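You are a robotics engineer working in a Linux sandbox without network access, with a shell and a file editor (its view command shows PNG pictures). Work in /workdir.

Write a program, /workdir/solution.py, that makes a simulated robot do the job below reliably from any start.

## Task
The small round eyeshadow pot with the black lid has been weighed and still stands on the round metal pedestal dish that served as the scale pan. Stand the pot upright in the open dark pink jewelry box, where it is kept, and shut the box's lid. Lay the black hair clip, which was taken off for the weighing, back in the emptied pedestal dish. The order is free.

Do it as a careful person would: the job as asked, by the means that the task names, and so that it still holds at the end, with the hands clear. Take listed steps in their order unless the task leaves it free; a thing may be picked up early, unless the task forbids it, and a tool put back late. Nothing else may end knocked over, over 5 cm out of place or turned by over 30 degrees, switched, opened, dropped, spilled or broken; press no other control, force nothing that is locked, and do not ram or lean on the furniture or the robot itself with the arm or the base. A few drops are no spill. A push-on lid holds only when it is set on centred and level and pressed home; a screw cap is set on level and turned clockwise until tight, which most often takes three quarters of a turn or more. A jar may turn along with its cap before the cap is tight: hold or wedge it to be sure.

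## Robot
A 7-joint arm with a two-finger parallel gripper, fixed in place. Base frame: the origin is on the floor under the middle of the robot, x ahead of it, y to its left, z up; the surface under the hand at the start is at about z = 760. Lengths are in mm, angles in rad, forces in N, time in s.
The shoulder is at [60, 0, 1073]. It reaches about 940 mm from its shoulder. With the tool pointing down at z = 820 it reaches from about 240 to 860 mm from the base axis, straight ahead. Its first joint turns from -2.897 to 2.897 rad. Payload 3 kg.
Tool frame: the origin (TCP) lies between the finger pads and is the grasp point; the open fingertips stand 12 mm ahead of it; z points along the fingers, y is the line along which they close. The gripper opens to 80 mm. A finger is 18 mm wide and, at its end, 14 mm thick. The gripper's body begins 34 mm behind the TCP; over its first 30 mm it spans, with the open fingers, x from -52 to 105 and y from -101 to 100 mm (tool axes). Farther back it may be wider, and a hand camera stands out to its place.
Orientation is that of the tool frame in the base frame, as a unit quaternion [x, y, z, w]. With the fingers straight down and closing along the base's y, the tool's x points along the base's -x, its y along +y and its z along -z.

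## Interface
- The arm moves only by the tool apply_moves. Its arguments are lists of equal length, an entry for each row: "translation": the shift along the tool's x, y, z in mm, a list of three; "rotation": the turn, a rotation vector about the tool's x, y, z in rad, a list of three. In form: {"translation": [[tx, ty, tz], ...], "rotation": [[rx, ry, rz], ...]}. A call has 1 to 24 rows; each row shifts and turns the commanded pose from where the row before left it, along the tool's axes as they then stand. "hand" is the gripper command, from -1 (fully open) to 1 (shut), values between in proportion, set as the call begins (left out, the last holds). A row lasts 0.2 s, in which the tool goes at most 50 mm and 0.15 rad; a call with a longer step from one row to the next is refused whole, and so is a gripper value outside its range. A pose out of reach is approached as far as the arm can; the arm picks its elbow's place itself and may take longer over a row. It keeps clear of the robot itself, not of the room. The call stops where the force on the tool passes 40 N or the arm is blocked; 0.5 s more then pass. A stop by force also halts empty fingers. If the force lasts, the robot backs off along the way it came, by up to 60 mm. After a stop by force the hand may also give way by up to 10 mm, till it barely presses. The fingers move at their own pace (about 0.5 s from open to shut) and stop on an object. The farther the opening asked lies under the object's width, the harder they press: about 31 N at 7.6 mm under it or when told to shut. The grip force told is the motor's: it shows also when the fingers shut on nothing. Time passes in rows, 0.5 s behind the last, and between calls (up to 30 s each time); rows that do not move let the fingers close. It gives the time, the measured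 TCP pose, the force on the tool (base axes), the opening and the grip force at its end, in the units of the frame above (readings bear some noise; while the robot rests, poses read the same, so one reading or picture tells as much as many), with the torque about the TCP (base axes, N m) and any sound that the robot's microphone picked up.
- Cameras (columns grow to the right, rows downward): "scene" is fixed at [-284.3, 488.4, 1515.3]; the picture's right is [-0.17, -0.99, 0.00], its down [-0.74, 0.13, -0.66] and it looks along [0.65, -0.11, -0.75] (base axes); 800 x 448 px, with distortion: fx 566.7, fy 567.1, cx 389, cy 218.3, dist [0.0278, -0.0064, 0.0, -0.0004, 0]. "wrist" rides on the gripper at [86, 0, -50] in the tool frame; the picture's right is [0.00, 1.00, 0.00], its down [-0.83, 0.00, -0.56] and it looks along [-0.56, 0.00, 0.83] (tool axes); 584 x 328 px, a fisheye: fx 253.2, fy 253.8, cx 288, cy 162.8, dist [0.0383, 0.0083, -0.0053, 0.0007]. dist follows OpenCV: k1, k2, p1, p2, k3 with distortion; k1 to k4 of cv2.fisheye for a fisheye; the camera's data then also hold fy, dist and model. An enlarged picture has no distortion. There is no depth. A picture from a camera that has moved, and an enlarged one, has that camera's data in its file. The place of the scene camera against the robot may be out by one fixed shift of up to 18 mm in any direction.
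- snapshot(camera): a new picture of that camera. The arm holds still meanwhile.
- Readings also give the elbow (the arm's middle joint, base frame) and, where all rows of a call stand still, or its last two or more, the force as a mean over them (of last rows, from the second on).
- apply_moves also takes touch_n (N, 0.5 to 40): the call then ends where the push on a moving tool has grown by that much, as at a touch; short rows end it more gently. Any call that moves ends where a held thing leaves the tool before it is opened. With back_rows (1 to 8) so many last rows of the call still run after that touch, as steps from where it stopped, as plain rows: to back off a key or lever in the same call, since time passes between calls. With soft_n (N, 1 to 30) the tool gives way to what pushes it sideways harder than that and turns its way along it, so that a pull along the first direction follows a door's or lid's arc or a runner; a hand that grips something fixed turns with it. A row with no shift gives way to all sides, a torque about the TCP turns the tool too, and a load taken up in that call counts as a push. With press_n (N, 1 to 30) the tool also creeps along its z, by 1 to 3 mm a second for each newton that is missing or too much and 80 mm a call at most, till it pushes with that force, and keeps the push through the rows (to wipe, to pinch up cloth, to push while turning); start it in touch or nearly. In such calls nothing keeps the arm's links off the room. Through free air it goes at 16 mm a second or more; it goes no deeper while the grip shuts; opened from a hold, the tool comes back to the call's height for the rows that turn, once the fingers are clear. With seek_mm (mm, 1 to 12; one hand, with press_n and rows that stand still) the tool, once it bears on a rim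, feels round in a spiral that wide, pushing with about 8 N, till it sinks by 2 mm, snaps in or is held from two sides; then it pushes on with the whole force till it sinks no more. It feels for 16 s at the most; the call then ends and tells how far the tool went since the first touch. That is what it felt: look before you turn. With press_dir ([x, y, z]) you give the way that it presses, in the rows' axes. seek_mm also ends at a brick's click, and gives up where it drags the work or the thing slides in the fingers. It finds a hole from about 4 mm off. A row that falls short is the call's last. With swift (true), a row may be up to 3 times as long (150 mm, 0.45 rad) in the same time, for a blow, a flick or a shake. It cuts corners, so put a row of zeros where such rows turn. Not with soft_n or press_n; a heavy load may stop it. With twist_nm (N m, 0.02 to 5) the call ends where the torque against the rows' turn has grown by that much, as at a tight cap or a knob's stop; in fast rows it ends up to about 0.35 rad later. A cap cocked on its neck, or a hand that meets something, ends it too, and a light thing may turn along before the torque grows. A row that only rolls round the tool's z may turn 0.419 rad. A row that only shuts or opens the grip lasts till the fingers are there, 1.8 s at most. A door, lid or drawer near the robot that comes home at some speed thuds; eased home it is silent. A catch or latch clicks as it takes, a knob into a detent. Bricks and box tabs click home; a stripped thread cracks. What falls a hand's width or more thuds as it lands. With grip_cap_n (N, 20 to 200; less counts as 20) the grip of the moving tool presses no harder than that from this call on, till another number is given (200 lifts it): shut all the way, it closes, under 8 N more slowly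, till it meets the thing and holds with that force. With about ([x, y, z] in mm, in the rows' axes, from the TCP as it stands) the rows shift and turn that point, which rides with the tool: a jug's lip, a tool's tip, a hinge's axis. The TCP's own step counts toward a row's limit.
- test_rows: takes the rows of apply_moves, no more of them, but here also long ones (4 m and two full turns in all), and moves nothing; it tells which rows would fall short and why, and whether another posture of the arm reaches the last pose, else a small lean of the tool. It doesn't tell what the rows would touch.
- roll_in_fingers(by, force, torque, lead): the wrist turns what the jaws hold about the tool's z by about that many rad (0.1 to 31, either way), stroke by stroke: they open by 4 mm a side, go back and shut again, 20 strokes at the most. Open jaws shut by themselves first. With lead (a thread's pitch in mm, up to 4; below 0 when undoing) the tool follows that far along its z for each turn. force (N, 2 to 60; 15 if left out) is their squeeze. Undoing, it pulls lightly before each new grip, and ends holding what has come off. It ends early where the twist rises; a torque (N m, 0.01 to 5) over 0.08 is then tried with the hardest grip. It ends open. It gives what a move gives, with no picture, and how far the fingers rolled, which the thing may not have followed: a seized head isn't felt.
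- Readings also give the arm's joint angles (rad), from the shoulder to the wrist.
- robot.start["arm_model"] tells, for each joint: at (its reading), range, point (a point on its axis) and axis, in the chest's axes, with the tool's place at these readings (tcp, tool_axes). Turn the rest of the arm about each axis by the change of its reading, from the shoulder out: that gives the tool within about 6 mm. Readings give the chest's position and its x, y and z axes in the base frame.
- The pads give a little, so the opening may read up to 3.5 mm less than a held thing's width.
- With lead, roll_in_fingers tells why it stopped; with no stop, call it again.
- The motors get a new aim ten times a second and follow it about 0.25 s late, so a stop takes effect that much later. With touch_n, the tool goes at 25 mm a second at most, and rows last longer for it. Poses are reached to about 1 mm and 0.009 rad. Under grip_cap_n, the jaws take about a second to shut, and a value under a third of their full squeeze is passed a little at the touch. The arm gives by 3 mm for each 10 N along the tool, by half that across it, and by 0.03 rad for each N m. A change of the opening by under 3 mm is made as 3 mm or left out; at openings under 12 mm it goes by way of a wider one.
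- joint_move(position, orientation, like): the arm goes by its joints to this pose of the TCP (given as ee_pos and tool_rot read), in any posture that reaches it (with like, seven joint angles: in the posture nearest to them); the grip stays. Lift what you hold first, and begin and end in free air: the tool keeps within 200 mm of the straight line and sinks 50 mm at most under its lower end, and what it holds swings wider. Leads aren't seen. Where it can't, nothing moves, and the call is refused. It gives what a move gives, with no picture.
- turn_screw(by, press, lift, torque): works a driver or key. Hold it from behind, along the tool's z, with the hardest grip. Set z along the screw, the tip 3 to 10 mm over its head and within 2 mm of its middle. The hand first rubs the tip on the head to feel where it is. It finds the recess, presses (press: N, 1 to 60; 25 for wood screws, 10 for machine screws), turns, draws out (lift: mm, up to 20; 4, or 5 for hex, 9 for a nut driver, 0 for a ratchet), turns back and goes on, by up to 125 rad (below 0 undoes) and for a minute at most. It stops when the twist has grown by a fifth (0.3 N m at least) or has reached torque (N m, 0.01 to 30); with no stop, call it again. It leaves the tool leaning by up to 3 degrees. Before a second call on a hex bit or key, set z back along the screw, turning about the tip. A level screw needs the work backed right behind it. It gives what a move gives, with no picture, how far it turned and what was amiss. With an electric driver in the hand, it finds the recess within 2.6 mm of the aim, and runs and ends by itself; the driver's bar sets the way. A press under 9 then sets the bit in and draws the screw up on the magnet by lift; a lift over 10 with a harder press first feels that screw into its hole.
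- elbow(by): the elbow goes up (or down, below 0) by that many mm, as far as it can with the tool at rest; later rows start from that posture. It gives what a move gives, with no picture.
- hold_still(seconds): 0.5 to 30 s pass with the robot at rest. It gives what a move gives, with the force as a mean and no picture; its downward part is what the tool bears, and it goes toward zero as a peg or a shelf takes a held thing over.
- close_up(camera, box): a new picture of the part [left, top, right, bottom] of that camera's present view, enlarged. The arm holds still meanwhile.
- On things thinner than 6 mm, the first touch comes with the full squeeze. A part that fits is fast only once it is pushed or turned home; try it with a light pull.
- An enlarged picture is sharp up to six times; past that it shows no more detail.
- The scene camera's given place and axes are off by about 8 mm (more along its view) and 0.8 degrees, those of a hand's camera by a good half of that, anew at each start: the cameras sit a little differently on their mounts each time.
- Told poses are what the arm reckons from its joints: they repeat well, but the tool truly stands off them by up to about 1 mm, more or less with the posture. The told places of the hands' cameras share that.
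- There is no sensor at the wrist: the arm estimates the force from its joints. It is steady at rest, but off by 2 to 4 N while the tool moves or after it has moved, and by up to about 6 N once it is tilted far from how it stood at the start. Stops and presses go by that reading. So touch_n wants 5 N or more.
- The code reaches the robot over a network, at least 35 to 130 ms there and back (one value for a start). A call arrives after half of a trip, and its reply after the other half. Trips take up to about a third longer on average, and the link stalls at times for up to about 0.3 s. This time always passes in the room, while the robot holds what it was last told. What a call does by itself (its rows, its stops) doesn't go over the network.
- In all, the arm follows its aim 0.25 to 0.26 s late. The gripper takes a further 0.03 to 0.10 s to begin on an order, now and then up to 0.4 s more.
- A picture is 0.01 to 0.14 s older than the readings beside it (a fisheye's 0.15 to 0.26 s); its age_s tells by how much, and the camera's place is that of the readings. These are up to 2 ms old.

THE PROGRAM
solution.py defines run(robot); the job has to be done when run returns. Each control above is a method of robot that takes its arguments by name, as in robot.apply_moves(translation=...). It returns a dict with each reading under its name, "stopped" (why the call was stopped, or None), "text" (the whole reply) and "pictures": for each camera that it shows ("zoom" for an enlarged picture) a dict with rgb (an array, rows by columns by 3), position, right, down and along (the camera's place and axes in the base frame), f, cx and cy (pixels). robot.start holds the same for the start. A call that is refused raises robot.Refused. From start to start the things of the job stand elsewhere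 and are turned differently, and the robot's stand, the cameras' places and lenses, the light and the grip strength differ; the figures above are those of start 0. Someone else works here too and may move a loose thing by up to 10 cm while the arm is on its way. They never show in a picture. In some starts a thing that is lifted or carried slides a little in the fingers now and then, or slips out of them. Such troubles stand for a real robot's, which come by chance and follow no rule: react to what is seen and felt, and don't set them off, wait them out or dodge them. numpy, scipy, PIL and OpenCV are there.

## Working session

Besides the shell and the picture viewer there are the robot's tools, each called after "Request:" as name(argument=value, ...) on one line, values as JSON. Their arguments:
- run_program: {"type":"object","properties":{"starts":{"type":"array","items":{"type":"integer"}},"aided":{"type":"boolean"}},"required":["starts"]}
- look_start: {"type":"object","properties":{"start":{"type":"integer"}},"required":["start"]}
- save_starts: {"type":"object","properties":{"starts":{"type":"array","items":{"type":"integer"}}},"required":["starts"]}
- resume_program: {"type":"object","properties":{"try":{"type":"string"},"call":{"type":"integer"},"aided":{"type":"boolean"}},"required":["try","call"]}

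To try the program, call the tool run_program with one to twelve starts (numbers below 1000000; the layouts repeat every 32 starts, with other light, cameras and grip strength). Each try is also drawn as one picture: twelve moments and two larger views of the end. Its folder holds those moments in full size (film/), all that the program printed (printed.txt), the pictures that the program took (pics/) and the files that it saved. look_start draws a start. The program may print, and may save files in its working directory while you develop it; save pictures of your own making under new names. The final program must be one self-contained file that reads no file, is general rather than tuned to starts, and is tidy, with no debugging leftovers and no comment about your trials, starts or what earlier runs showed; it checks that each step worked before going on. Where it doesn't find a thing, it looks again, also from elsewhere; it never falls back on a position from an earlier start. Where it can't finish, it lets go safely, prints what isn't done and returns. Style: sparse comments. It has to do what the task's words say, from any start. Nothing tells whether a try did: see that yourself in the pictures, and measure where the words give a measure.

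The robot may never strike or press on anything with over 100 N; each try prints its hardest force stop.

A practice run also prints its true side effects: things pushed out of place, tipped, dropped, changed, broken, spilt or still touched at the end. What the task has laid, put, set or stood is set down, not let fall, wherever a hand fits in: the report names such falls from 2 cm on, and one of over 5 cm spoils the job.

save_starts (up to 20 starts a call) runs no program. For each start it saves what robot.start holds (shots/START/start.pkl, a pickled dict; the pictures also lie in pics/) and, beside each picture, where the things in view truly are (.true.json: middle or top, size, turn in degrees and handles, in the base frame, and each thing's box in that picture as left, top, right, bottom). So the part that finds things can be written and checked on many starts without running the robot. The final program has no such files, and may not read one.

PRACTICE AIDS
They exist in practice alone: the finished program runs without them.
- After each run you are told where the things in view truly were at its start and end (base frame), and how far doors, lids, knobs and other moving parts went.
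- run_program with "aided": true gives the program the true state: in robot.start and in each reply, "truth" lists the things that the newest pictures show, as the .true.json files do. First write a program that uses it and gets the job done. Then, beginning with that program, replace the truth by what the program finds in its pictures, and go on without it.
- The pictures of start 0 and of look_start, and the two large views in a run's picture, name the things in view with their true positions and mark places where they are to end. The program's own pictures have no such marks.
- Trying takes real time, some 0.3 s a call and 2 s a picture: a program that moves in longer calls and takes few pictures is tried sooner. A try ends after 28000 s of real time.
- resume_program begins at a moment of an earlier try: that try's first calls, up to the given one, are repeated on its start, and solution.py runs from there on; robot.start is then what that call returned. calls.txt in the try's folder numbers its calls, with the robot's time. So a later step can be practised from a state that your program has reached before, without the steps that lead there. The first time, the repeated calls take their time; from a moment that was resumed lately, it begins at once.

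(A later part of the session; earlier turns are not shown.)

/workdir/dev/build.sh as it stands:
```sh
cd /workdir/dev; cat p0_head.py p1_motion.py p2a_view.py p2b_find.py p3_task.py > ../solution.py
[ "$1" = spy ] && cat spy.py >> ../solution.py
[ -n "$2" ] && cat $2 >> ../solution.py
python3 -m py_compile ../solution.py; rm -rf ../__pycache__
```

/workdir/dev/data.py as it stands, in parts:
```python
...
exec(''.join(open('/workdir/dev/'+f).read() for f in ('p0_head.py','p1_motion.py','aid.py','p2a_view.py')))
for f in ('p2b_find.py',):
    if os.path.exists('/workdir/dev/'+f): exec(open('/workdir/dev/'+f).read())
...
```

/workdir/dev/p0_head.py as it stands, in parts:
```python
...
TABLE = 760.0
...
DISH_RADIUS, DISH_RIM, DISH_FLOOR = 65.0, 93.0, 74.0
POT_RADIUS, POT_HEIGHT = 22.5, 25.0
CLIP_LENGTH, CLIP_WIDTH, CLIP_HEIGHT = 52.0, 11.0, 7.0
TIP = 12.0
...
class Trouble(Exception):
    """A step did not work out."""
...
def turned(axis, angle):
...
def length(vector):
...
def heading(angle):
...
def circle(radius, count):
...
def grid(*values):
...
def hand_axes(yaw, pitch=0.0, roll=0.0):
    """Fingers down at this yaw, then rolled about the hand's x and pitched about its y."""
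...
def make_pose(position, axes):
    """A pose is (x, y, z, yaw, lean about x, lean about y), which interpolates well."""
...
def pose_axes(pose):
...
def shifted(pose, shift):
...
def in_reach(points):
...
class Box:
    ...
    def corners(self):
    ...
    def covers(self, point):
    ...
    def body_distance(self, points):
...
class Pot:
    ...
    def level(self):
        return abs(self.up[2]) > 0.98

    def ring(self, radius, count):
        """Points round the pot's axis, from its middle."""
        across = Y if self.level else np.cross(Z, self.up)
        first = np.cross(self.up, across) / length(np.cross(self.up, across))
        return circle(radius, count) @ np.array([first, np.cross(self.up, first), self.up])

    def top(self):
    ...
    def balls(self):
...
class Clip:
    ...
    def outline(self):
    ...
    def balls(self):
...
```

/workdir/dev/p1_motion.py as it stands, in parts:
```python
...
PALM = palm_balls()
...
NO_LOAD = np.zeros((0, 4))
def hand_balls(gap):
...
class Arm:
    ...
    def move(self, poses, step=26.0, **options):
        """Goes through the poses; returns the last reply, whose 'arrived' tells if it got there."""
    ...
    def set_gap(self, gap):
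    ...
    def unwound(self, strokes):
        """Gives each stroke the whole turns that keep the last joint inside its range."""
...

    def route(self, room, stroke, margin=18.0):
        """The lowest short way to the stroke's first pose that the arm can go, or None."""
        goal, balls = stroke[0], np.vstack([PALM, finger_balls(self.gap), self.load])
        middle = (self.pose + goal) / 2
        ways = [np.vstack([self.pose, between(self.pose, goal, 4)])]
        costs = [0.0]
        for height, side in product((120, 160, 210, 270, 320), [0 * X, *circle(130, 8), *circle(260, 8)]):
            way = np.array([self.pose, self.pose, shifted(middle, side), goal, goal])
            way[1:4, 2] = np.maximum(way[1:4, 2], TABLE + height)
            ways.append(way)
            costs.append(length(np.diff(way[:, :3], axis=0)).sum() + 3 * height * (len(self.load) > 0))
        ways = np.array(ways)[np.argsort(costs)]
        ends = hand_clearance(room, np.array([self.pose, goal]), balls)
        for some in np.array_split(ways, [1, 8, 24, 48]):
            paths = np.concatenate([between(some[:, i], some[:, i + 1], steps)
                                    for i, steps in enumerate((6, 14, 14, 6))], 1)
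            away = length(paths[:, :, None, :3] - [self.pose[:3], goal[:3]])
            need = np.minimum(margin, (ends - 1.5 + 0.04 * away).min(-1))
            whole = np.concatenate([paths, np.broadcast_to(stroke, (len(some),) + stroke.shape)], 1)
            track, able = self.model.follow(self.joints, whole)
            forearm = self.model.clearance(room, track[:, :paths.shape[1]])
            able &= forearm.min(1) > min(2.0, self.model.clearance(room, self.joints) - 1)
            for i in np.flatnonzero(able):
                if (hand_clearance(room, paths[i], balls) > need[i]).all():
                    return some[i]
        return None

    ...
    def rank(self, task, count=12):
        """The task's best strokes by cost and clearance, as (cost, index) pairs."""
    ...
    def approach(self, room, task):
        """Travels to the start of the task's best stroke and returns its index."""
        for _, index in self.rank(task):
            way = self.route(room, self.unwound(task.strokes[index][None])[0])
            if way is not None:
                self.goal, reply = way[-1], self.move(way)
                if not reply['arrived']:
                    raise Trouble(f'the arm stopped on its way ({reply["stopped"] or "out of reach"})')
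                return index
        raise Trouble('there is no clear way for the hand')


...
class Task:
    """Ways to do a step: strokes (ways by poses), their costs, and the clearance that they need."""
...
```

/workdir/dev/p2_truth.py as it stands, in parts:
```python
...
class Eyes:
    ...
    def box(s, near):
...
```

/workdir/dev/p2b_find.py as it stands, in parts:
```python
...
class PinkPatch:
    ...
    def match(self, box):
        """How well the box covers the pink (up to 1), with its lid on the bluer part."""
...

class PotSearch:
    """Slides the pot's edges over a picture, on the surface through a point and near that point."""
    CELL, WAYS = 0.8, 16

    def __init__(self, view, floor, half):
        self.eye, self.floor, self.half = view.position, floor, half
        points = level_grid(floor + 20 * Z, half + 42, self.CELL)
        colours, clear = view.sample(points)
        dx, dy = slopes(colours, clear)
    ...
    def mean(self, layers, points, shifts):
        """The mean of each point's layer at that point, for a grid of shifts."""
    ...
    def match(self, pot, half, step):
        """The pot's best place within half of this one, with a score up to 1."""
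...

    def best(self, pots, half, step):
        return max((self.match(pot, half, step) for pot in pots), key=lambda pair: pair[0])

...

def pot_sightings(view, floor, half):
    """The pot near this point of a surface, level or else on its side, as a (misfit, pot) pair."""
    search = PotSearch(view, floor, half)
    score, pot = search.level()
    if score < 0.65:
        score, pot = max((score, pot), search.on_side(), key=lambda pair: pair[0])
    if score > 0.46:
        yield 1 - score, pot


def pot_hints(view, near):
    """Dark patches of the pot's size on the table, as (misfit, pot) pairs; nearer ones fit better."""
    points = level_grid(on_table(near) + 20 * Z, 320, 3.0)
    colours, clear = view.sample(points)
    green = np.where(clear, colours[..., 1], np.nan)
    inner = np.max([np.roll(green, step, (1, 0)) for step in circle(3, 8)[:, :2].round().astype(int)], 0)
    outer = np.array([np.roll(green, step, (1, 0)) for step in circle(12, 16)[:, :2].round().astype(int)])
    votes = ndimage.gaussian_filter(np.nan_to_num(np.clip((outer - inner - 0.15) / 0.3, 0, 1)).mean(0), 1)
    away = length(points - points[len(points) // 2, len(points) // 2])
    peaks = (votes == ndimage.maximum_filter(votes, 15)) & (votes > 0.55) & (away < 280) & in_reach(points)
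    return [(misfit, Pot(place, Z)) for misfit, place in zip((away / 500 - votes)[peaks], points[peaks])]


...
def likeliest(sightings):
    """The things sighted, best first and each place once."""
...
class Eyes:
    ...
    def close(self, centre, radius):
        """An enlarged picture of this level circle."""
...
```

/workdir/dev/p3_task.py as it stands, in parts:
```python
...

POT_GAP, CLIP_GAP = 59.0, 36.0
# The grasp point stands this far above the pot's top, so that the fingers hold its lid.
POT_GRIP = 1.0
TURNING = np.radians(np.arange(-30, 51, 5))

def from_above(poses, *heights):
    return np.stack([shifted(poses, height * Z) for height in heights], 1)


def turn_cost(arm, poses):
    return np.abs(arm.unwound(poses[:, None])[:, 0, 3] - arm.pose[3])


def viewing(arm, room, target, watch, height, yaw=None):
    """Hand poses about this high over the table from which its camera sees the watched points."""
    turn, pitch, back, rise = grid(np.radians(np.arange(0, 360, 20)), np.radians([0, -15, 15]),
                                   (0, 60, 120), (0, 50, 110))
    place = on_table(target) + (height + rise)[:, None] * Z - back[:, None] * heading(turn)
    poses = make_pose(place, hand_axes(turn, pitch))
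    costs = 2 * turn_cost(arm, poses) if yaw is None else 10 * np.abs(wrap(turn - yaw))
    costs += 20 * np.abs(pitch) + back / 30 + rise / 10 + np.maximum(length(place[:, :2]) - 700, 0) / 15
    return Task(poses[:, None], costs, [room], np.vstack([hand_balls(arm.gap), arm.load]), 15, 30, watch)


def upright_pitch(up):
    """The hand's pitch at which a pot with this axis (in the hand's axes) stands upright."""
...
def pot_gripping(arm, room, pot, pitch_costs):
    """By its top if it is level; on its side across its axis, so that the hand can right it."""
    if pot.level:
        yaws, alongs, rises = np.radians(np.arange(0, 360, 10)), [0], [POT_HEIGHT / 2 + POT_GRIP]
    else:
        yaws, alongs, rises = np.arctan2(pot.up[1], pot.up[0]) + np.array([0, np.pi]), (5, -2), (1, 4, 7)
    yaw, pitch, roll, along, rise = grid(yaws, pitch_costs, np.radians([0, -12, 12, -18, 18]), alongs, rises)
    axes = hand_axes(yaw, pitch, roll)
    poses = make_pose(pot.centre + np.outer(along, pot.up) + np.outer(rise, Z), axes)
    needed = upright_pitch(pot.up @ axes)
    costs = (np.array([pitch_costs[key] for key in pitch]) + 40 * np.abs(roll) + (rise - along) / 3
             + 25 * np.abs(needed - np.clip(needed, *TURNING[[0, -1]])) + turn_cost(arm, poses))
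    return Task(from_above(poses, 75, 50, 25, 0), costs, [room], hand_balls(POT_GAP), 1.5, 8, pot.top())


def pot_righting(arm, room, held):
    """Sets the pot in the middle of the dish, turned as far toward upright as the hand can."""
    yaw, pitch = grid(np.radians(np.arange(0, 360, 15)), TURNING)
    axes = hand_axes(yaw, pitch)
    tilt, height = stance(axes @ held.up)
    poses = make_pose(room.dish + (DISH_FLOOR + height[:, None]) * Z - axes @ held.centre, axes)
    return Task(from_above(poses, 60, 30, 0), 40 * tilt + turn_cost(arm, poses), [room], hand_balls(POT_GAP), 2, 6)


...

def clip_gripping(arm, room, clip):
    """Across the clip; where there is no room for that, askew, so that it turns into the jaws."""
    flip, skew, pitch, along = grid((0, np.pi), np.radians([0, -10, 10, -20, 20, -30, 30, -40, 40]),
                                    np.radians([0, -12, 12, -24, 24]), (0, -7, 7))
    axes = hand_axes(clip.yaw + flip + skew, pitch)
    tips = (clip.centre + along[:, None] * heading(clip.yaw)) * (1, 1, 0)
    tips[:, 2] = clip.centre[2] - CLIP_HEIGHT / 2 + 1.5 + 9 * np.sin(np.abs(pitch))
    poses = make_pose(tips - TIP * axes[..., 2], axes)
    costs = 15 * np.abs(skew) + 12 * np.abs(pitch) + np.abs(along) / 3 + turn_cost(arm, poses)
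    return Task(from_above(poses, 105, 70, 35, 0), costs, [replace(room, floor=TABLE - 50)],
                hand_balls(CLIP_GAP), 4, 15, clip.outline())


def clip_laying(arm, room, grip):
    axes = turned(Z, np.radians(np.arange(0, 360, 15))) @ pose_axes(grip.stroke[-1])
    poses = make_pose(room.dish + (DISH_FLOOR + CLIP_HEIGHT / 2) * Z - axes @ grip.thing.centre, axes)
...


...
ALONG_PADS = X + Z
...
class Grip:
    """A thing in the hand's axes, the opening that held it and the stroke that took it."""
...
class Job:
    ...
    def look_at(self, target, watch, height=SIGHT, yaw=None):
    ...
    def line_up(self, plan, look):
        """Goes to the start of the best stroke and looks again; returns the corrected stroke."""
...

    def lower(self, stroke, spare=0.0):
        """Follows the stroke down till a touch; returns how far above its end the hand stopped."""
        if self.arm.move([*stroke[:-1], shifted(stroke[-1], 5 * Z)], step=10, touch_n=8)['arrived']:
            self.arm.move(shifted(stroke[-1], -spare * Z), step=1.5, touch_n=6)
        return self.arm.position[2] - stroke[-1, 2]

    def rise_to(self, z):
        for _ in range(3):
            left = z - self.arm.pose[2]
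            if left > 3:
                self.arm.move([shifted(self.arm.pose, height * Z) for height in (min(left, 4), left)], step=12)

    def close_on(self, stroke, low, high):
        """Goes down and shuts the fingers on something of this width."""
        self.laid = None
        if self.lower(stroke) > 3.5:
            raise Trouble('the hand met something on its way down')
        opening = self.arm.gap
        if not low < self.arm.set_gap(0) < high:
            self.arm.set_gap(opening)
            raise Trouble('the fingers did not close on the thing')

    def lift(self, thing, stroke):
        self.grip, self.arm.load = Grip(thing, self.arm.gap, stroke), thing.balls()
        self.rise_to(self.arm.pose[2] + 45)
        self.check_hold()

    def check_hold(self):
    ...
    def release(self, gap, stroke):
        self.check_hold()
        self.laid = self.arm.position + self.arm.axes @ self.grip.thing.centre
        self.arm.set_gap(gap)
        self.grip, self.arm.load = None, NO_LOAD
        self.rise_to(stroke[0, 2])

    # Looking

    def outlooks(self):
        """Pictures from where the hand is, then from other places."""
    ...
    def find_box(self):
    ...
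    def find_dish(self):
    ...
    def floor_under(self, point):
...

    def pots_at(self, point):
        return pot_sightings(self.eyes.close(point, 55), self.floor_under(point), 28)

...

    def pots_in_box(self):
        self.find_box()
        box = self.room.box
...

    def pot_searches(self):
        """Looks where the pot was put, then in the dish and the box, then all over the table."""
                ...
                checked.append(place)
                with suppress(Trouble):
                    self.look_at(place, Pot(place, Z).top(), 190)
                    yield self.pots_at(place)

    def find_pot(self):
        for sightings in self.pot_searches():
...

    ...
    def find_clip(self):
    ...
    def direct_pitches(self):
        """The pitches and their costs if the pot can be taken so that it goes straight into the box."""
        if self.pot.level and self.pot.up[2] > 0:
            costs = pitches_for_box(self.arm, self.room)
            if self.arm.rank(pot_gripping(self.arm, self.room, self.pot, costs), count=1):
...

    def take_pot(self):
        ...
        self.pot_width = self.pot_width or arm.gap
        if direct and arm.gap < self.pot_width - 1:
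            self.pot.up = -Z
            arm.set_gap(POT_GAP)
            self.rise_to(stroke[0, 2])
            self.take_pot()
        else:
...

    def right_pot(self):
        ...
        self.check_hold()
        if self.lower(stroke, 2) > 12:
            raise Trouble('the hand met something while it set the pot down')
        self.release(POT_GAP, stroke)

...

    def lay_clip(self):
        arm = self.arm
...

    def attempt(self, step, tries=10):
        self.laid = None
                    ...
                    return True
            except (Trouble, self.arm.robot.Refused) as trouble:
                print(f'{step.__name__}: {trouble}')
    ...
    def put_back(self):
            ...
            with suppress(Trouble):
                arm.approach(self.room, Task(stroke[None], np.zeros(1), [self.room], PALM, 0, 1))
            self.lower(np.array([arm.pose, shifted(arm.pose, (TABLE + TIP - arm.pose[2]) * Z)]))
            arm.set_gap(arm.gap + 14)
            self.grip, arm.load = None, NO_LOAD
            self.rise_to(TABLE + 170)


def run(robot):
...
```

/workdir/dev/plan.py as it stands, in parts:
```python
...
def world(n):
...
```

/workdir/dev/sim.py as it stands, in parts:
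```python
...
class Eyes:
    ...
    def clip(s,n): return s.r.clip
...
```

```bash
cd /workdir && cat dev/t_pot3.py && echo ------- && cat dev/t_pot5.py && echo ------- && cat dev/plan.py && echo ------ && cat dev/spy.py && echo ------ && cat dev/x_drop2.py && ls runs | tail -30
```

```text
from data import *
from multiprocessing import Pool
np.set_printoptions(suppress=True,linewidth=160,precision=1); M=pickle.load(open('mounts.pkl','rb'))
def cases():
    g=np.random.default_rng(0)
    for n,v,T,d in wshots('02[012]_*/d*.pkl'):
        if 'wide' in n or 'scene' in n: continue
        c,up=d['pot']; pot=Pot(c,up); 
        if 'dish' in n:
            yield 'dish',n,v,d['dish']+74*Z,36,pot
        else: yield n.split('_')[-1][:4],n,v,np.r_[c[:2]+g.uniform(-12,12,2),834 if c[2]>830 else 760],28,pot
    for k in (30,33,90,133,187,232,281,331,379):
        for n,v,T,d in wshots(f'019_start134/w{k:03d}.pkl'): yield 'dish',n,v,np.array([414,471,834.]),36,Pot(np.array([392.5,492.5,856]),np.array([.71,-.71,0]))
    for k in (52,54,56):
        for n,v,T,d in wshots(f'017_start9/w{k:03d}.pkl'): yield 'tabl',n,v,np.array([606,217,760.]),28,Pot(np.array([601,225,782.5]),heading(np.radians(-18.)))
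    for r in M:
        for n,vs,T,d in list(shots(r+'/v*_pot.pkl'))[:3]:
            t=np.array(T['eyeshadow pot']['centre'],float); yield 'old',n,vs[-1].remount(M[r]),np.r_[t[:2]+[6,-9],834 if t[2]>830 else 765],28,Pot(t+2*Z,Z)
        for n,vs,T,d in list(shots(r+'/v*_dish.pkl'))[3:4]: yield 'empty',n,vs[-1].remount(M[r]),np.array([*T['clip stand']['top'][:2],834.]),36,None
        for n,vs,T,d in list(shots(r+'/v04_box.pkl')):
            for al in (-48,48): yield 'ebox',n,vs[-1].remount(M[r]),box_of(T).world([0,al,5]),42,None
C=list(cases())
def one(i):
    kind,n,v,fl,half,pot=C[i]; t=time.time(); s=PotSearch(v,fl,half); a,b=s.level(),s.on_side()
    att='none' if pot is None else 'side' if not pot.level else 'up' if pot.up[2]>0 else 'down'
    p=(b if att=='side' else a)[1]
    err=0 if pot is None else length((p.centre-pot.centre)[:2]); ang=np.degrees(np.arccos(np.clip(p.up@pot.up,-1,1))) if att=='side' else 0
    return kind,att,n,a[0],b[0],err,ang,time.time()-t
if __name__=='__main__':
  with Pool(2) as p: R=p.map(one,range(len(C)))
  pickle.dump(R,open('pot3.res','wb'))
  for key in sorted({r[:2] for r in R}):
    S=[r for r in R if r[:2]==key]; A=np.array([r[3:] for r in S])
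    print(key,len(S),'level %.2f/%.2f/%.2f'%tuple(np.percentile(A[:,0],[0,50,100])),'side %.2f/%.2f/%.2f'%tuple(np.percentile(A[:,1],[0,50,100])),'err %.1f/%.1f'%tuple(np.percentile(A[:,2],[50,100])),'ang %.0f'%A[:,3].max(),'t %.2f'%A[:,4].mean())
  for r in R:
    own,other=(r[4],r[3]) if r[1]=='side' else (r[3],r[4])
    if r[1]!='none' and (own<.5 or own<other+.05 or r[5]>4): print(r[:3],np.round(r[3:7],2).tolist())
-------
from t_pot3 import *
import data
P=dict(a=12.3,ra=22.,b=1.5,rb=22.,c=-12.3,rc=20.8,sl=21.5,sb=21.5,t=.07,h=22.)
def edges(pot,eye):
    sight, spokes = eye - pot.centre, pot.ring(1.0, 28)
    side = np.cross(pot.up, sight) / length(np.cross(pot.up, sight))
    points = [pot.centre + step * pot.up + sign * (P['sl'] if step>0 else P['sb']) * side for step in (-9, -3, 4, 9) for sign in (-1, 1)]
    ways = [pot.up] * len(points)
    for step, radius in ((P['a'],P['ra']), (P['b'],P['rb']), (P['c'],P['rc'])):
        seen = spokes[(spokes @ sight > 30) | ((abs(step)>5)&(step * (sight @ pot.up) > 400))]
        points += [*(pot.centre + step * pot.up + radius * seen)]
        ways += [*np.cross(pot.up, seen)]
    return np.array(points), np.array(ways)
PotSearch.match.__globals__['pot_edges']=edges
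S=[]; seen=set()
for kind,n,v,fl,half,pot in C:
    if pot is not None and not pot.level and not (n.startswith('107/d') and n[5] in '3456'):
        S.append((PotSearch(v,np.r_[pot.centre[:2],fl[2]],4),pot,fl[2]))
def score():
    o=[]
    for s,pot,z in S:
        y=np.arctan2(pot.up[1],pot.up[0])
        o.append(s.best([Pot(np.r_[pot.centre[:2],z+P['h']],heading(y+d)*np.cos(P['t'])+np.sin(P['t'])*Z) for d in np.radians(np.arange(-6,7,3))],3,.5)[0])
    return np.mean(o),np.min(o)
best=score(); print(len(S),best)
for it in range(3):
  for k in P:
    st={'t':.02}.get(k,.4)
    for d in (st,-st):
        while True:
            P[k]+=d; s=score()
            if s[0]>best[0]+1e-3: best=s
            else: P[k]-=d; break
  print(best,{k:round(v,2) for k,v in P.items()},flush=True)
-------
from data import *
exec(open('/workdir/dev/p3_task.py').read())
np.set_printoptions(suppress=True,linewidth=180,precision=1)
class R0:
    def __init__(s,n): s.start=pickle.load(open(f'/workdir/shots/{n%32}/start.pkl','rb'))
def world(n):
    T=truth(n%32); arm=Arm(R0(n)); box=box_of(T) if 'jewelry box' in T else true_box(T)
    return arm,Room(box,np.array([*T['eyeshadow pot']['centre'][:2],760.])),T
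------


# ======== development hooks
import pickle, time
class Spy:
    def __init__(s, robot):
        s._r = robot; s.start = robot.start; s.Refused = robot.Refused; s.T = {}; s.n = 0; s.t = 0; s.see(robot.start)
    def see(s, r):
        s.t = r.get('t', s.t)
        for t in r.get('truth', []):
            o = s.T.get(t['name'])
            if t['name'] == 'hair clip':
                arm = [x for x in r['truth'] if x['name'] == 'black hair clip arm']
                ref = arm[0] if arm else o
                if ref is None or length(np.subtract(t['centre'], ref['centre'])) > (30 if arm else 110): continue
            s.T[t['name']] = t
        for l in r['text'].split('\n'):
            if l.startswith(('heard', 'out of')) or (l.startswith('stopped') and 'touch' not in l): LOG(f'call {s.n}', l[:110])
    def __getattr__(s, k):
        def f(**a):
            r = getattr(s._r, k)(**a); s.n += 1; s.see(r); return r
        return f
def LOG(*a):
    with open('log.txt', 'a') as f: print(*a, file=f)
def traced(cls, name, show):
    old = getattr(cls, name)
    def new(self, *a, **k):
        try: r = old(self, *a, **k)
        except Trouble as e:
            LOG(f'[{SPY.n} t{SPY.t:.0f}] {name} TROUBLE {e}'); raise
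        with np.printoptions(precision=1, suppress=True, linewidth=200): LOG(f'[{SPY.n} t{SPY.t:.0f}] {name}', show(self, r))
        return r
    new.__name__ = name; setattr(cls, name, new)
def boxs(j, r): b = j.room.box; return b and f'{r} {b.foot[:2]} {np.degrees(b.yaw):.1f} lid {np.degrees(b.lid):.0f}'
for n in ('box_from', 'check_box'): traced(Job, n, boxs)
traced(Job, 'see_dish', lambda j, r: f'{j.room.dish[:2]} {len(r[1])}')
traced(Job, 'survey', lambda j, r: f'{j.room.dish[:2]} {j.eyes.mount[:3]} {np.degrees(j.eyes.mount[3:])}')
for n in ('see_pot', 'find_pot'): traced(Job, n, lambda j, r: j.pot)
traced(Job, 'see_clip', lambda j, r: f'{j.clip.centre} {np.degrees(j.clip.yaw):.0f}')
traced(Job, 'lower', lambda j, r: f'short {r:.1f} at {j.arm.position} {np.degrees(j.arm.pose[3:])} gap {j.arm.gap} f {j.arm.reply["ft_force"]}')
traced(Job, 'close_on', lambda j, r: j.arm.gap)
for n in ('stow_pot', 'shut_lid', 'lay_clip'): traced(Job, n, lambda j, r: r)
_hv = Eyes.hand_view
def hand_view(self, picture):
    pickle.dump(dict(pics=[picture], T=dict(SPY.T), pos=self.arm.position, axes=self.arm.axes, gap=self.arm.gap, load=self.arm.load, mount=self.mount), open(f'w{SPY.n:03d}.pkl', 'wb'))
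    return _hv(self, picture)
Eyes.hand_view = hand_view
_run = run
def run(robot):
    global SPY
    SPY = Spy(robot); t = time.process_time(); _run(SPY); LOG('cpu', time.process_time() - t, 'calls', SPY.n)
------
def true_pot(j):
    T = SPY.T; p = T['eyeshadow pot']; c = np.array(p['centre'], float); l = np.array(T['eyeshadow pot lid']['centre'], float)
    t = np.radians(p['tilt']); d = (l - c) * [1, 1, 0]
    up = np.cos(t) * Z + np.sin(t) * d / max(length(d), 1e-6)
    if abs(up[2]) > .98: up = np.sign(up[2]) * Z
    return Pot(c + 2 * up, up)
def refresh(j):
    SPY.T.pop('eyeshadow pot', None); SPY.T.pop('eyeshadow pot lid', None)
    for _ in range(3):
        j.find_dish()
        if 'eyeshadow pot' in SPY.T and 'eyeshadow pot lid' in SPY.T: break
        j.eyes.wide(); j.eyes.scene()
        if 'eyeshadow pot' in SPY.T and 'eyeshadow pot lid' in SPY.T: break
        j.arm.shunned.append(j.arm.goal)
    j.arm.shunned = []
    j.pot = true_pot(j); LOG('TRUE', SPY.T['eyeshadow pot']['tilt'], j.pot, 'r', length((j.pot.centre - j.room.dish)[:2]).round())
def keep(j, tag, view):
    pickle.dump(dict(pics=[view.picture], T=dict(SPY.T), pos=j.arm.position, axes=j.arm.axes, gap=j.arm.gap, load=j.arm.load, mount=j.eyes.mount, pot=(j.pot.centre, j.pot.up), dish=j.room.dish), open(f'd{tag}.pkl', 'wb'))
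def photos(j, k):
    c = j.pot.centre; a = j.arm.model.bearing(c)
    if c[2] > 830:
        for i, yaw in enumerate((-1.2, 0.2, 1.6)): keep(j, f'{k}_dish{i}', j.view_dish(a + yaw)[0])
    else:
        keep(j, f'{k}_wide', j.eyes.wide()); keep(j, f'{k}_scene', j.eyes.scene())
        for i, yaw in enumerate((-0.8, 0.8)):
            j.look_at(c, j.pot.top(), 190, a + yaw); keep(j, f'{k}_table{i}', j.eyes.close(c, 55))
Eyes.hand_view = _hv
def run(robot):
    global SPY
    SPY = Spy(robot); j = Job(SPY); j.survey(); arm = j.arm; g = np.random.default_rng(int(arm.joints[0] * 1e4) % 1000 + 7)
    j.see_pot = lambda: keep(j, f'{SPY.n:03d}_near', j.eyes.close(j.pot.centre, 55))
    refresh(j)
    for k in range(7):
      try:
        for _ in range(4):
            j.take_pot()
            if j.bound_for_box: break
            j.right_pot(); refresh(j)
        ang = np.arctan2(*(j.room.box.foot - j.room.dish)[1::-1]) + g.uniform(-.8, .8); r = g.uniform(70, 110)
        start = np.r_[j.room.dish[:2], TABLE + DISH_FLOOR + 26 + g.uniform(35, 65), arm.pose[3:]]
        if arm.position[2] < 850: arm.approach(j.room, Task(shifted(start, 20 * Z)[None, None], np.zeros(1), [j.room], PALM, 0, 1))
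        arm.move([shifted(start, (r - 25) * heading(ang))])
        arm.move([shifted(arm.pose, 60 * heading(ang)), ], step=20, hand=-.6); arm.set_gap(64)
        j.grip, arm.load = None, NO_LOAD; SPY.hold_still(seconds=2); LOG('DROP', k, r)
      except Trouble as e:
        LOG('TROUBLE', e); j.rise_to(TABLE + 170); arm.set_gap(64); j.grip, arm.load = None, NO_LOAD
      refresh(j); photos(j, k)
014_start3
014_start4
016_start9
017_start9
018_start100
018_start101
018_start102
018_start103
018_start104
018_start105
019_start106
019_start107
019_start108
019_start109
019_start110
019_start111
019_start112
019_start134
020_start105
020_start109
020_start134
021_start107
021_start108
021_start109
021_start110
021_start134
022_start106
022_start107
022_start112
022_start125
```

```bash
cd /workdir/dev && cp p2b_find.py bak3_p2b.py && cp p3_task.py bak3_p3.py && cp p1_motion.py bak3_p1.py && python3 - <<'E'
s=open('p2b_find.py').read()
old=s[s.index("    sight, spokes = eye - pot.centre, pot.ring(1.0, 28)"):s.index("class PotSearch:")]
new='''    sight, spokes = eye - pot.centre, pot.ring(1.0, 28)
    side = np.cross(pot.up, sight) / length(np.cross(pot.up, sight))
    points = [pot.centre + step * pot.up + sign * radius * side
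              for step, radius in ((-9, 21.1), (-3, 21.1), (4, 21.9), (9, 21.9)) for sign in (-1, 1)]
    ways = [pot.up] * len(points)
    for step, radius in ((12.3, 22.0), (0.7, 21.6), (-12.7, 20.4)):
        seen = spokes[(spokes @ sight > 30) | (step * (sight @ pot.up) > 400)]
        points += [*(pot.centre + step * pot.up + radius * seen)]
        ways += [*np.cross(pot.up, seen)]
    return np.array(points), np.array(ways)


'''
s=s.replace(old,new)
old=s[s.index("    def best(self, pots, half, step):"):s.index("def pot_sightings")]
new='''    def matches(self, pots, half, step):
        return sorted((self.match(pot, half, step) for pot in pots), key=lambda pair: -pair[0])

    def level(self):
        pots = [Pot(self.floor + POT_HEIGHT / 2 * Z, up) for up in (Z, -Z)]
        score, pot = self.matches(pots, self.half, self.CELL)[0]
        return score, Pot(pot.centre, Z)

    def on_side(self):
        """Lying, the pot slopes a little, since its lid is wider than its body."""
        pots = [Pot(self.floor + 21 * Z, up) for up in circle(np.cos(0.07), 60) + np.sin(0.07) * Z]
        pots = [Pot(pot.centre, turned(Z, turn) @ pot.up) for _, pot in self.matches(pots, self.half, 1.2)[:4]
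                for turn in np.radians([-2, 0, 2])]
        return self.matches(pots, 2.4, 0.6)[0]


'''
s=s.replace(old,new)
open('p2b_find.py','w').write(s)
E
cat data.py; time python3 t_pot3.py
```

```text
import sys,glob,pickle,time,os; sys.path.insert(0,'/workdir/dev')
os.environ['OMP_NUM_THREADS']='1'
exec(''.join(open('/workdir/dev/'+f).read() for f in ('p0_head.py','p1_motion.py','aid.py','p2a_view.py')))
for f in ('p2b_find.py',):
    if os.path.exists('/workdir/dev/'+f): exec(open('/workdir/dev/'+f).read())
from summ import truth
def hidden(pos,axes,gap,load=NO_LOAD):
    b=np.vstack([PALM[PALM[:,2]>-60][:,:],finger_balls(gap),load]); b=b[b[:,0]<40]
    return np.column_stack([pos+b[:,:3]@axes.T,b[:,3]])
def starts(ns):
    for n in ns:
        s=pickle.load(open(f'/workdir/shots/{n}/start.pkl','rb')); T=truth(n)
        h=hidden(np.array(s['ee_pos']),Rotation.from_quat(s['tool_rot']).as_matrix(),80)
        yield n,View(s['pictures']['scene']),View(s['pictures']['wrist'],h),T,s
def shots(pat):
    for f in sorted(glob.glob('/workdir/runs/'+pat)):
        d=pickle.load(open(f,'rb')); h=hidden(d['pos'],d['axes'],d['gap'],d['load'])
        yield f.split('start')[-1][:-4],[View(p,h) for p in d['pics']],d['T'],d
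def box_of(T):
    if 'jewelry box' in T:
        y=np.radians(T['jewelry box']['yaw']-90); c=np.array(T['jewelry box']['centre'])-3*heading(y); c[2]=TABLE
        return Box(c,y,np.radians(T['jewelry box lid']['now']))
    return true_box(T)
def sheet(ims,cols,out='/workdir/dev/g.png',h=None):
    ims=[np.clip(i,0,255).astype(np.uint8) for i in ims]; ims=[i if i.ndim==3 else np.dstack([i]*3) for i in ims]
    if h: ims=[cv2.resize(i,(int(i.shape[1]*h/i.shape[0]),h),interpolation=cv2.INTER_AREA) for i in ims]
    rows=[np.hstack(ims[i:i+cols]) for i in range(0,len(ims),cols)]; W=max(r.shape[1] for r in rows)
    cv2.imwrite(out,np.vstack([np.pad(r,((0,0),(0,W-r.shape[1]),(0,0))) for r in rows])[...,::-1])
def wshots(pat):
    for f in sorted(glob.glob('/workdir/runs/'+pat)):
        d=pickle.load(open(f,'rb')); h=hidden(d['pos'],d['axes'],d['gap'],d['load'])
        yield f.split('start')[-1][:-4],View(d['pics'][0],h,d['mount']),d['T'],d
('dish', 'down') 3 level 0.81/0.84/0.90 side 0.31/0.32/0.39 err 1.7/2.0 ang 0 t 0.18
('dish', 'side') 48 level 0.33/0.43/0.51 side 0.63/0.79/0.93 err 1.3/4.6 ang 5 t 0.19
('dish', 'up') 102 level 0.76/0.89/0.95 side 0.32/0.40/0.57 err 1.2/2.8 ang 0 t 0.19
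('ebox', 'none') 18 level 0.27/0.32/0.39 side 0.24/0.34/0.47 err 0.0/0.0 ang 0 t 0.22
('empty', 'none') 9 level 0.00/0.31/0.93 side 0.00/0.37/0.41 err 0.0/0.0 ang 0 t 0.20
('near', 'down') 12 level 0.52/0.87/0.94 side 0.30/0.37/0.48 err 1.0/3.3 ang 0 t 0.15
('near', 'side') 7 level 0.49/0.55/0.58 side 0.56/0.64/0.79 err 1.3/2.1 ang 4 t 0.16
('near', 'up') 54 level 0.71/0.89/0.97 side 0.24/0.41/0.56 err 1.4/3.0 ang 0 t 0.15
('old', 'up') 27 level 0.70/0.88/1.00 side 0.28/0.43/0.58 err 1.2/2.5 ang 0 t 0.15
('tabl', 'down') 34 level 0.80/0.88/0.95 side 0.23/0.34/0.46 err 1.1/1.7 ang 0 t 0.15
('tabl', 'side') 3 level 0.35/0.36/0.39 side 0.70/0.75/0.79 err 2.2/2.6 ang 6 t 0.17
('tabl', 'up') 12 level 0.35/0.90/0.95 side 0.15/0.32/0.49 err 0.8/1.5 ang 0 t 0.15
('near', 'side', '105/d127_near') [0.56, 0.6, 1.04, 4.0]
('near', 'side', '109/d040_near') [0.53, 0.56, 1.58, 2.0]
('dish', 'side', '106/d1_dish0') [0.46, 0.64, 4.65, 0.53]
('tabl', 'up', '125/d5_table1') [0.35, 0.49, 1.49, 0.0]
real	0m38.245s
user	1m2.298s
sys	0m2.259s
```

```bash
cd /workdir/dev && python3 - <<'E'
def sub(s, a, b, n=1):
    assert s.count(a) == n, (a, s.count(a))
    return s.replace(a, b)
def cut(s, a, b, new):
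    i = s.index(a); j = s.index(b, i)
    return s[:i] + new + s[j:]

s = open('p1_motion.py').read()
s = sub(s, "def route(self, room, stroke, margin=18.0):", "def route(self, room, stroke, margin):")
s = sub(s, """        for _, index in self.rank(task):
            way = self.route(room, self.unwound(task.strokes[index][None])[0])
""", """        for margin, (_, index) in product((18, 4), self.rank(task)):
            way = self.route(room, self.unwound(task.strokes[index][None])[0], margin)
""")
open('p1_motion.py', 'w').write(s)

s = open('p2b_find.py').read()
s = cut(s, "def pot_sightings(", "def pot_hints(", '''def pot_sightings(view, floor, half):
    """The pot near this point of a surface, level or else on its side, as a (misfit, pot) pair."""
    search = PotSearch(view, floor, half)
    score, pot = search.level()
    if score < 0.65:
        score, pot = max((score, pot), search.on_side(), key=lambda pair: pair[0])
    if score > 0.52:
        yield 1 - score, pot


''')
open('p2b_find.py', 'w').write(s)

s = open('p3_task.py').read()
s = sub(s, "POT_GAP, CLIP_GAP = 59.0, 36.0\n", "POT_GAP = 59.0\n")
s = cut(s, "def from_above(", "def turn_cost(", '''def from_above(poses, *distances, back=Z):
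    return np.stack([shifted(poses, distance * back) for distance in distances], 1)


def ways_back(room, thing, axes, slant):
    """Straight up or back along the fingers, and the cost of taking the thing out that way."""
    back = np.where(slant[:, None], -axes[..., 2], Z)
    clear = np.min([room(thing.balls()[:, :3] + distance * back[:, None]) for distance in (20, 45, 70)], (0, 2))
    return back, 3 * slant + 10 * np.clip(5 - clear, 0, 10)


def backward(stroke):
    """The way back along a stroke, for each millimetre of height."""
    return (stroke[0] - stroke[-1])[:3] / (stroke[0] - stroke[-1])[2]


''')
s = sub(s, "- 700, 0) / 15", "- 700, 0) / 5")
s = cut(s, "    yaw, pitch, roll, along, rise = grid(yaws", "def pot_righting(", '''    yaw, pitch, roll, along, rise, slant = grid(yaws, pitch_costs, np.radians([0, -12, 12, -18, 18]),
                                                alongs, rises, (0, 1))
    axes = hand_axes(yaw, pitch, roll)
    poses = make_pose(pot.centre + np.outer(along, pot.up) + np.outer(rise, Z), axes)
    needed = upright_pitch(pot.up @ axes)
    back, costs = ways_back(room, pot, axes, slant)
    costs += (np.array([pitch_costs[key] for key in pitch]) + 40 * np.abs(roll) + (rise - along) / 3
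              + 25 * np.abs(needed - np.clip(needed, *TURNING[[0, -1]])) + turn_cost(arm, poses))
    return Task(from_above(poses, 75, 50, 25, 0, back=back), costs, [room], hand_balls(POT_GAP), 1.5, 8, pot.top())


''')
s = cut(s, "def clip_gripping(", "def clip_laying(", '''def clip_gripping(arm, room, clip, span):
    """By its sides, if need be askew, so that it turns into the jaws; or, with its length as span, by its ends."""
    skews, alongs = (np.arange(-40, 41, 10), (0, -7, 7)) if span < CLIP_LENGTH else ((80, 90, 100), [0])
    flip, skew, pitch, along, slant = grid((0, np.pi), np.radians(skews), np.radians(np.arange(-36, 37, 12)),
                                           alongs, (0, 1))
    axes = hand_axes(clip.yaw + flip + skew, pitch)
    # Pitched fingers pinch the clip with their lower corners.
    corner = 9 * np.clip(pitch / 0.6, -1, 1)
    tips = (clip.centre + np.outer(along, heading(clip.yaw))
            + np.outer(1.5 - CLIP_HEIGHT / 2 + (9 - np.abs(corner)) * np.sin(np.abs(pitch)), Z))
    poses = make_pose(tips - TIP * axes[..., 2] + corner[:, None] * axes[..., 0], axes)
    back, costs = ways_back(room, clip, axes, slant)
    costs += 15 * np.abs(skew - skew.mean()) + 12 * np.abs(pitch) + np.abs(along) / 3 + turn_cost(arm, poses)
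    return Task(from_above(poses, 105, 70, 35, 0, back=back), costs, [replace(room, floor=TABLE - 50)],
                hand_balls(span + 25), 4, 15, clip.outline())


''')
s = cut(s, "    def lower(self", "    def lift(self", '''    def lower(self, stroke, spare=0.0):
        """Follows the stroke down till a touch; returns how far above its end the hand stopped."""
        if self.arm.move([*stroke[:-1], shifted(stroke[-1], 5 * backward(stroke))], step=10, touch_n=8)['arrived']:
            self.arm.move(shifted(stroke[-1], -spare * backward(stroke)), step=1.5, touch_n=6)
        return self.arm.position[2] - stroke[-1, 2]

    def rise_to(self, z, back=Z):
        for _ in range(3):
            left = z - self.arm.pose[2]
            if left > 3:
                self.arm.move([shifted(self.arm.pose, height * back) for height in (min(left, 4), left)], step=12)

    def let_go(self, gap, stroke):
        self.arm.set_gap(gap)
        self.grip, self.arm.load = None, NO_LOAD
        self.rise_to(stroke[0, 2], backward(stroke))

    def close_on(self, stroke, low, high):
        """Goes down and shuts the fingers on something of this width."""
        self.laid, opening = None, self.arm.gap
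        if self.lower(stroke) > 3.5 or not low < self.arm.set_gap(0) < high:
            self.let_go(opening, stroke)
            raise Trouble('the fingers did not get hold of the thing')

''')
s = sub(s, "self.rise_to(self.arm.pose[2] + 45)", "self.rise_to(self.arm.pose[2] + 45, backward(stroke))")
s = sub(s, """        self.arm.set_gap(gap)
        self.grip, self.arm.load = None, NO_LOAD
        self.rise_to(stroke[0, 2])

    # Looking""", """        self.let_go(gap, stroke)

    # Looking""")
s = cut(s, "    def pots_at(self", "    def pots_in_box(", '''    def pots_at(self, point, half):
        return pot_sightings(self.eyes.close(point, half + 27), self.floor_under(point), half)

    def see_pot(self):
        search = PotSearch(self.eyes.close(self.pot.centre, 55), self.floor_under(self.pot.centre), 28)
        score, pot = search.level() if self.pot.level else search.on_side()
        if score < 0.46 or abs(pot.up @ self.pot.up) < 0.8:
            raise Trouble('the pot is not where it was')
        self.pot = Pot(pot.centre, pot.up * np.sign(pot.up @ self.pot.up))

    def pots_in_dish(self):
        view, _ = self.find_dish()
        return pot_sightings(view, self.room.dish + DISH_FLOOR * Z, 36)

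''')
s = cut(s, "    def pot_searches(self", "    def find_pot(self", '''    def pot_places(self):
        """Dark patches on the table, and the ground that the dish hides from above."""
        last = self.room.dish if self.pot is None else self.pot.centre
        hidden = sorted(self.room.dish + circle(85, 6), key=self.room.box.body_distance)
        for views in self.outlooks():
            hints = likeliest(pair for view in views for pair in pot_hints(view, last))
            yield from [hint.centre for hint in hints if self.room(hint.centre) > 0][:2] + hidden

    def pot_searches(self):
        """Looks where the pot was put, then in the dish and the box, then all over the table."""
        if self.laid is not None:
            sightings = list(self.pots_at(self.laid, 28))
            self.find_box()
            yield sightings
        yield self.pots_in_dish()
        yield self.pots_in_box()
        checked = []
        for place in map(on_table, self.pot_places()):
            if not self.room.box.covers(place) and all(length(place - other) > 25 for other in checked):
                checked.append(place)
                with suppress(Trouble):
                    self.look_at(place, Pot(place + POT_HEIGHT / 2 * Z, Z).top(), 190)
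                    yield self.pots_at(place, 50)

''')
s = sub(s, """        if direct and arm.gap < self.pot_width - 1:
            self.pot.up = -Z
            arm.set_gap(POT_GAP)
            self.rise_to(stroke[0, 2])
""", """        if self.pot.upright and arm.gap < self.pot_width - 1:
            self.pot.up = -Z
            self.let_go(POT_GAP, stroke)
""")
s = sub(s, "        if self.pot.level and self.pot.up[2] > 0:\n", "        if self.pot.upright:\n")
s = sub(s, """        if self.lower(stroke, 2) > 12:
            raise Trouble('the hand met something while it set the pot down')
""", """        if not -8 < self.lower(stroke, 9) < 12:
            raise Trouble("the pot did not meet the dish's floor")
""")
s = cut(s, "    def lay_clip(self", "    def attempt(self", '''    def take_clip(self):
        arm = self.arm
        sideways = arm.rank(clip_gripping(arm, self.room, self.clip, CLIP_WIDTH), count=1)
        span = CLIP_WIDTH if sideways else CLIP_LENGTH
        arm.set_gap(span + 25)
        stroke = self.line_up(lambda: clip_gripping(arm, self.room, self.clip, span), self.see_clip)
        self.close_on(stroke, 4, span + 5)
        self.lift(Clip((self.clip.centre - arm.position) @ arm.axes * ALONG_PADS, np.pi / 2 * (arm.gap > 30)), stroke)

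    def lay_clip(self):
        if self.grip:
            self.find_dish()
        else:
            self.find_clip()
            if self.laid is not None and length(self.clip.centre - self.room.dish - DISH_FLOOR * Z) < 30:
                return True
            self.take_clip()
        stroke = self.line_up(lambda: clip_laying(self.arm, self.room, self.grip), self.see_dish)
        self.check_hold()
        if not -3.5 < self.lower(stroke, 4) < 10:
            raise Trouble("the clip did not meet the dish's floor")
        self.release(self.arm.gap + 14, stroke)
        return False

''')
s = sub(s, "except (Trouble, self.arm.robot.Refused) as trouble:", "except (Trouble, ValueError, self.arm.robot.Refused) as trouble:")
s = cut(s, "            with suppress(Trouble):\n                arm.approach(self.room, Task(stroke[None]", "\n\ndef run(", '''            try:
                arm.approach(self.room, Task(stroke[None], np.zeros(1), [self.room], PALM, 0, 1))
            except Trouble:
                stroke = np.array([arm.pose, shifted(arm.pose, (TABLE + TIP - arm.pose[2]) * Z)])
            self.lower(stroke)
            self.let_go(arm.gap + 14, stroke)
''')
open('p3_task.py', 'w').write(s)

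s = open('p0_head.py').read()
s = sub(s, """        return abs(self.up[2]) > 0.98

""", """        return abs(self.up[2]) > 0.98

    @property
    def upright(self):
        return self.up[2] > 0.98

""")
open('p0_head.py', 'w').write(s)
E
cat t_g2.py; bash build.sh; tail -50 p3_task.py
```

```text
from plan import *
for n,c in ((107,[560,29,773]),(112,[419,415,773])):
  arm,room,T=world(n); pot=Pot(np.array(c,float),-Z)
  t=pot_gripping(arm,room,pot,dict(zip(TURNING,4*np.abs(TURNING))))
  sub=np.arange(0,len(t.costs),5)
  c=np.min([hand_clearance(room,t.strokes[sub,i],t.balls) for i in range(4)],0)
  b=arm.rank(t); print(n,(c>1.5).sum(),len(c),len(b))
  for cost,i in b[:6]: print(round(cost,1),np.degrees(t.strokes[i,-1,3:]),arm.route(room,arm.unwound(t.strokes[i][None])[0]) is not None)
ims=[]
for n,v,T,d in list(wshots('019_start134/w090.pkl')):
    c=np.array([415,472,760.]); side=np.cross(c-v.position,Z); side/=length(side)
    im=np.ascontiguousarray(np.clip(v.rgb*1.5,0,255).astype(np.uint8)); ims.append(im)
for n,s,w,T,st in starts([0,7,12,19]):
    c=np.array([*T['eyeshadow pot']['centre'][:2],760.]); side=np.cross(c-s.position,Z); side/=length(side)
    p=s.project(c+50*Z).astype(int); ims.append(cv2.resize(s.rgb[max(p[1]-60,0):p[1]+60,p[0]-60:p[0]+60],(480,480),interpolation=cv2.INTER_CUBIC))
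sheet(ims,5,h=330)
        else:
            self.find_clip()
            if self.laid is not None and length(self.clip.centre - self.room.dish - DISH_FLOOR * Z) < 30:
                return True
            self.take_clip()
        stroke = self.line_up(lambda: clip_laying(self.arm, self.room, self.grip), self.see_dish)
        self.check_hold()
        if not -3.5 < self.lower(stroke, 4) < 10:
            raise Trouble("the clip did not meet the dish's floor")
        self.release(self.arm.gap + 14, stroke)
        return False

    def attempt(self, step, tries=10):
        self.laid = None
        for _ in range(tries):
            try:
                if step():
                    return True
            except (Trouble, ValueError, self.arm.robot.Refused) as trouble:
                print(f'{step.__name__}: {trouble}')
                self.arm.shunned.append(self.arm.goal)
                self.rise_to(TABLE + 170)
                with suppress(Trouble):
                    self.check_hold()
        self.put_back()
        return False

    def put_back(self):
        """Sets a thing that is still held down where it was taken, or else on what lies below."""
        if self.grip:
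            arm, stroke = self.arm, self.grip.stroke
            try:
                arm.approach(self.room, Task(stroke[None], np.zeros(1), [self.room], PALM, 0, 1))
            except Trouble:
                stroke = np.array([arm.pose, shifted(arm.pose, (TABLE + TIP - arm.pose[2]) * Z)])
            self.lower(stroke)
            self.let_go(arm.gap + 14, stroke)


def run(robot):
    job = Job(robot)
    found = job.attempt(job.survey, 3)
    stowed = found and job.attempt(job.stow_pot)
    shut = stowed and job.attempt(job.shut_lid)
    laid = stowed and job.attempt(job.lay_clip)
    job.rise_to(TABLE + 220)
    for done, what in ((stowed, 'the pot is not in the box'), (shut, "the box's lid is not shut"),
                       (laid, 'the clip is not in the dish')):
        if not done:
            print(f'Not done: {what}.')
```

```bash
cd /workdir/dev && cat > t_g3.py <<'E'
from plan import *
from multiprocessing import Pool
def one(k):
    g=np.random.default_rng(k); n=k%32; arm,room,T=world(n); kind=('down','side','clip','clip','dishside')[k%5]
    room0=room
    if kind=='clip': room=replace(room,box=replace(room.box,lid=0.))
    while True:
        part=g.uniform(-.3,.8); c=room.dish+part*(room.box.foot-room.dish)+g.normal(0,60,3)*[1,1,0]; a=g.uniform(0,2*np.pi)
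        if kind=='dishside':
            r=g.uniform(22,32); th=Pot(room.dish+(DISH_FLOOR+21)*Z-r*heading(a+g.normal(0,.3)),heading(a)*.9975+.07*Z); break
        th={'down':Pot(c+12.5*Z,-Z),'side':Pot(c+21*Z,heading(a)*.9975+.07*Z),'clip':Clip(c+3.5*Z,a)}[kind]
        b=th.balls(); p=b[:,:3].copy(); p[:,2]=np.maximum(p[:,2],TABLE+20)
        if (room(p)-b[:,3]).min()>0 and not room.box.covers(c) and in_reach(c): break
    arm.approach=None; t0=time.time(); out=None
    if kind=='clip':
        for span in (CLIP_WIDTH,CLIP_LENGTH):
            t=clip_gripping(arm,room,th,span); b=arm.rank(t)
            if b: break
        lay=b and len(arm.rank(clip_laying(arm,room,Grip(Clip((th.centre-t.strokes[b[0][1],-1,:3])@pose_axes(t.strokes[b[0][1],-1])*ALONG_PADS,0.),10,t.strokes[b[0][1]]))))
    else:
        span=0; t=pot_gripping(arm,room,th,dict(zip(TURNING,4*np.abs(TURNING)))); b=arm.rank(t); lay=1
    lean=b and np.degrees(length(t.strokes[b[0][1],-1,4:])); sl=b and length(backward(t.strokes[b[0][1]]))>1.01
    return kind,n,round(length((th.centre-room.dish)[:2])),round(float(room.box.body_distance(th.centre))),round(length(th.centre[:2])),span,b and round(b[0][0]),lean and round(lean),sl,lay,round(time.time()-t0,1)
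if __name__=='__main__':
    with Pool(2) as p: R=p.map(one,range(400))
    for kind in ('down','side','clip','dishside'):
        S=[r for r in R if r[0]==kind]; bad=[r for r in S if r[6]==[] or not r[9]]
        print(kind,len(S),'bad',len(bad),'slanted',sum(r[8] is True or r[8]==True for r in S),'lengthwise',sum(r[5]==52 for r in S),'t max',max(r[-1] for r in S),'mean',np.mean([r[-1] for r in S]).round(1),'costly',sum(r[6]!=[] and r[6]>90 for r in S))
        print('  ',[r[1:5]+r[7:8] for r in bad][:30])
E
time python3 t_g3.py
```

```text
down 80 bad 4 slanted 26 lengthwise 0 t max 2.6 mean 0.8 costly 1
   [(18, 246, 32, 683, []), (4, 279, 24, 718, []), (3, 69, 36, 666, []), (23, 294, 79, 850, [])]
side 80 bad 15 slanted 23 lengthwise 0 t max 0.9 mean 0.5 costly 1
   [(31, 293, 34, 760, []), (4, 83, 219, 643, []), (17, 127, 172, 736, []), (15, 70, 339, 637, []), (20, 133, 272, 643, []), (13, 121, 178, 649, []), (4, 108, 377, 543, []), (24, 307, 54, 789, []), (22, 114, 487, 628, []), (3, 126, 173, 756, []), (18, 87, 338, 540, []), (23, 68, 240, 687, []), (11, 71, 345, 600, []), (9, 256, 40, 615, []), (7, 81, 337, 639, [])]
clip 160 bad 33 slanted 37 lengthwise 30 t max 0.5 mean 0.3 costly 0
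   [(3, 125, 20, 555, []), (12, 77, 158, 615, 36), (23, 119, 64, 678, []), (0, 76, 276, 633, 36), (6, 95, 198, 626, 36), (31, 67, 364, 693, 36), (3, 58, 63, 686, []), (8, 287, 43, 596, 36), (23, 120, 63, 677, []), (24, 91, 274, 607, 36), (7, 101, 202, 575, 36), (31, 73, 329, 568, 36), (0, 195, 20, 477, []), (24, 65, 258, 633, []), (29, 61, 414, 586, []), (2, 74, 366, 541, 36), (12, 70, 100, 601, []), (0, 72, 164, 634, 36), (15, 96, 240, 531, 36), (3, 92, 56, 722, []), (8, 93, 221, 553, 36), (23, 140, 42, 654, []), (2, 279, 16, 550, []), (0, 126, 91, 613, []), (24, 164, 32, 599, []), (29, 97, 530, 672, 36), (17, 80, 305, 608, 36), (23, 124, 68, 708, []), (28, 79, 227, 644, 36), (0, 70, 131, 570, [])]
dishside 80 bad 1 slanted 9 lengthwise 0 t max 0.8 mean 0.4 costly 0
   [(3, 28, 106, 670, [])]
real	1m35.467s
user	2m45.828s
sys	0m18.133s
```

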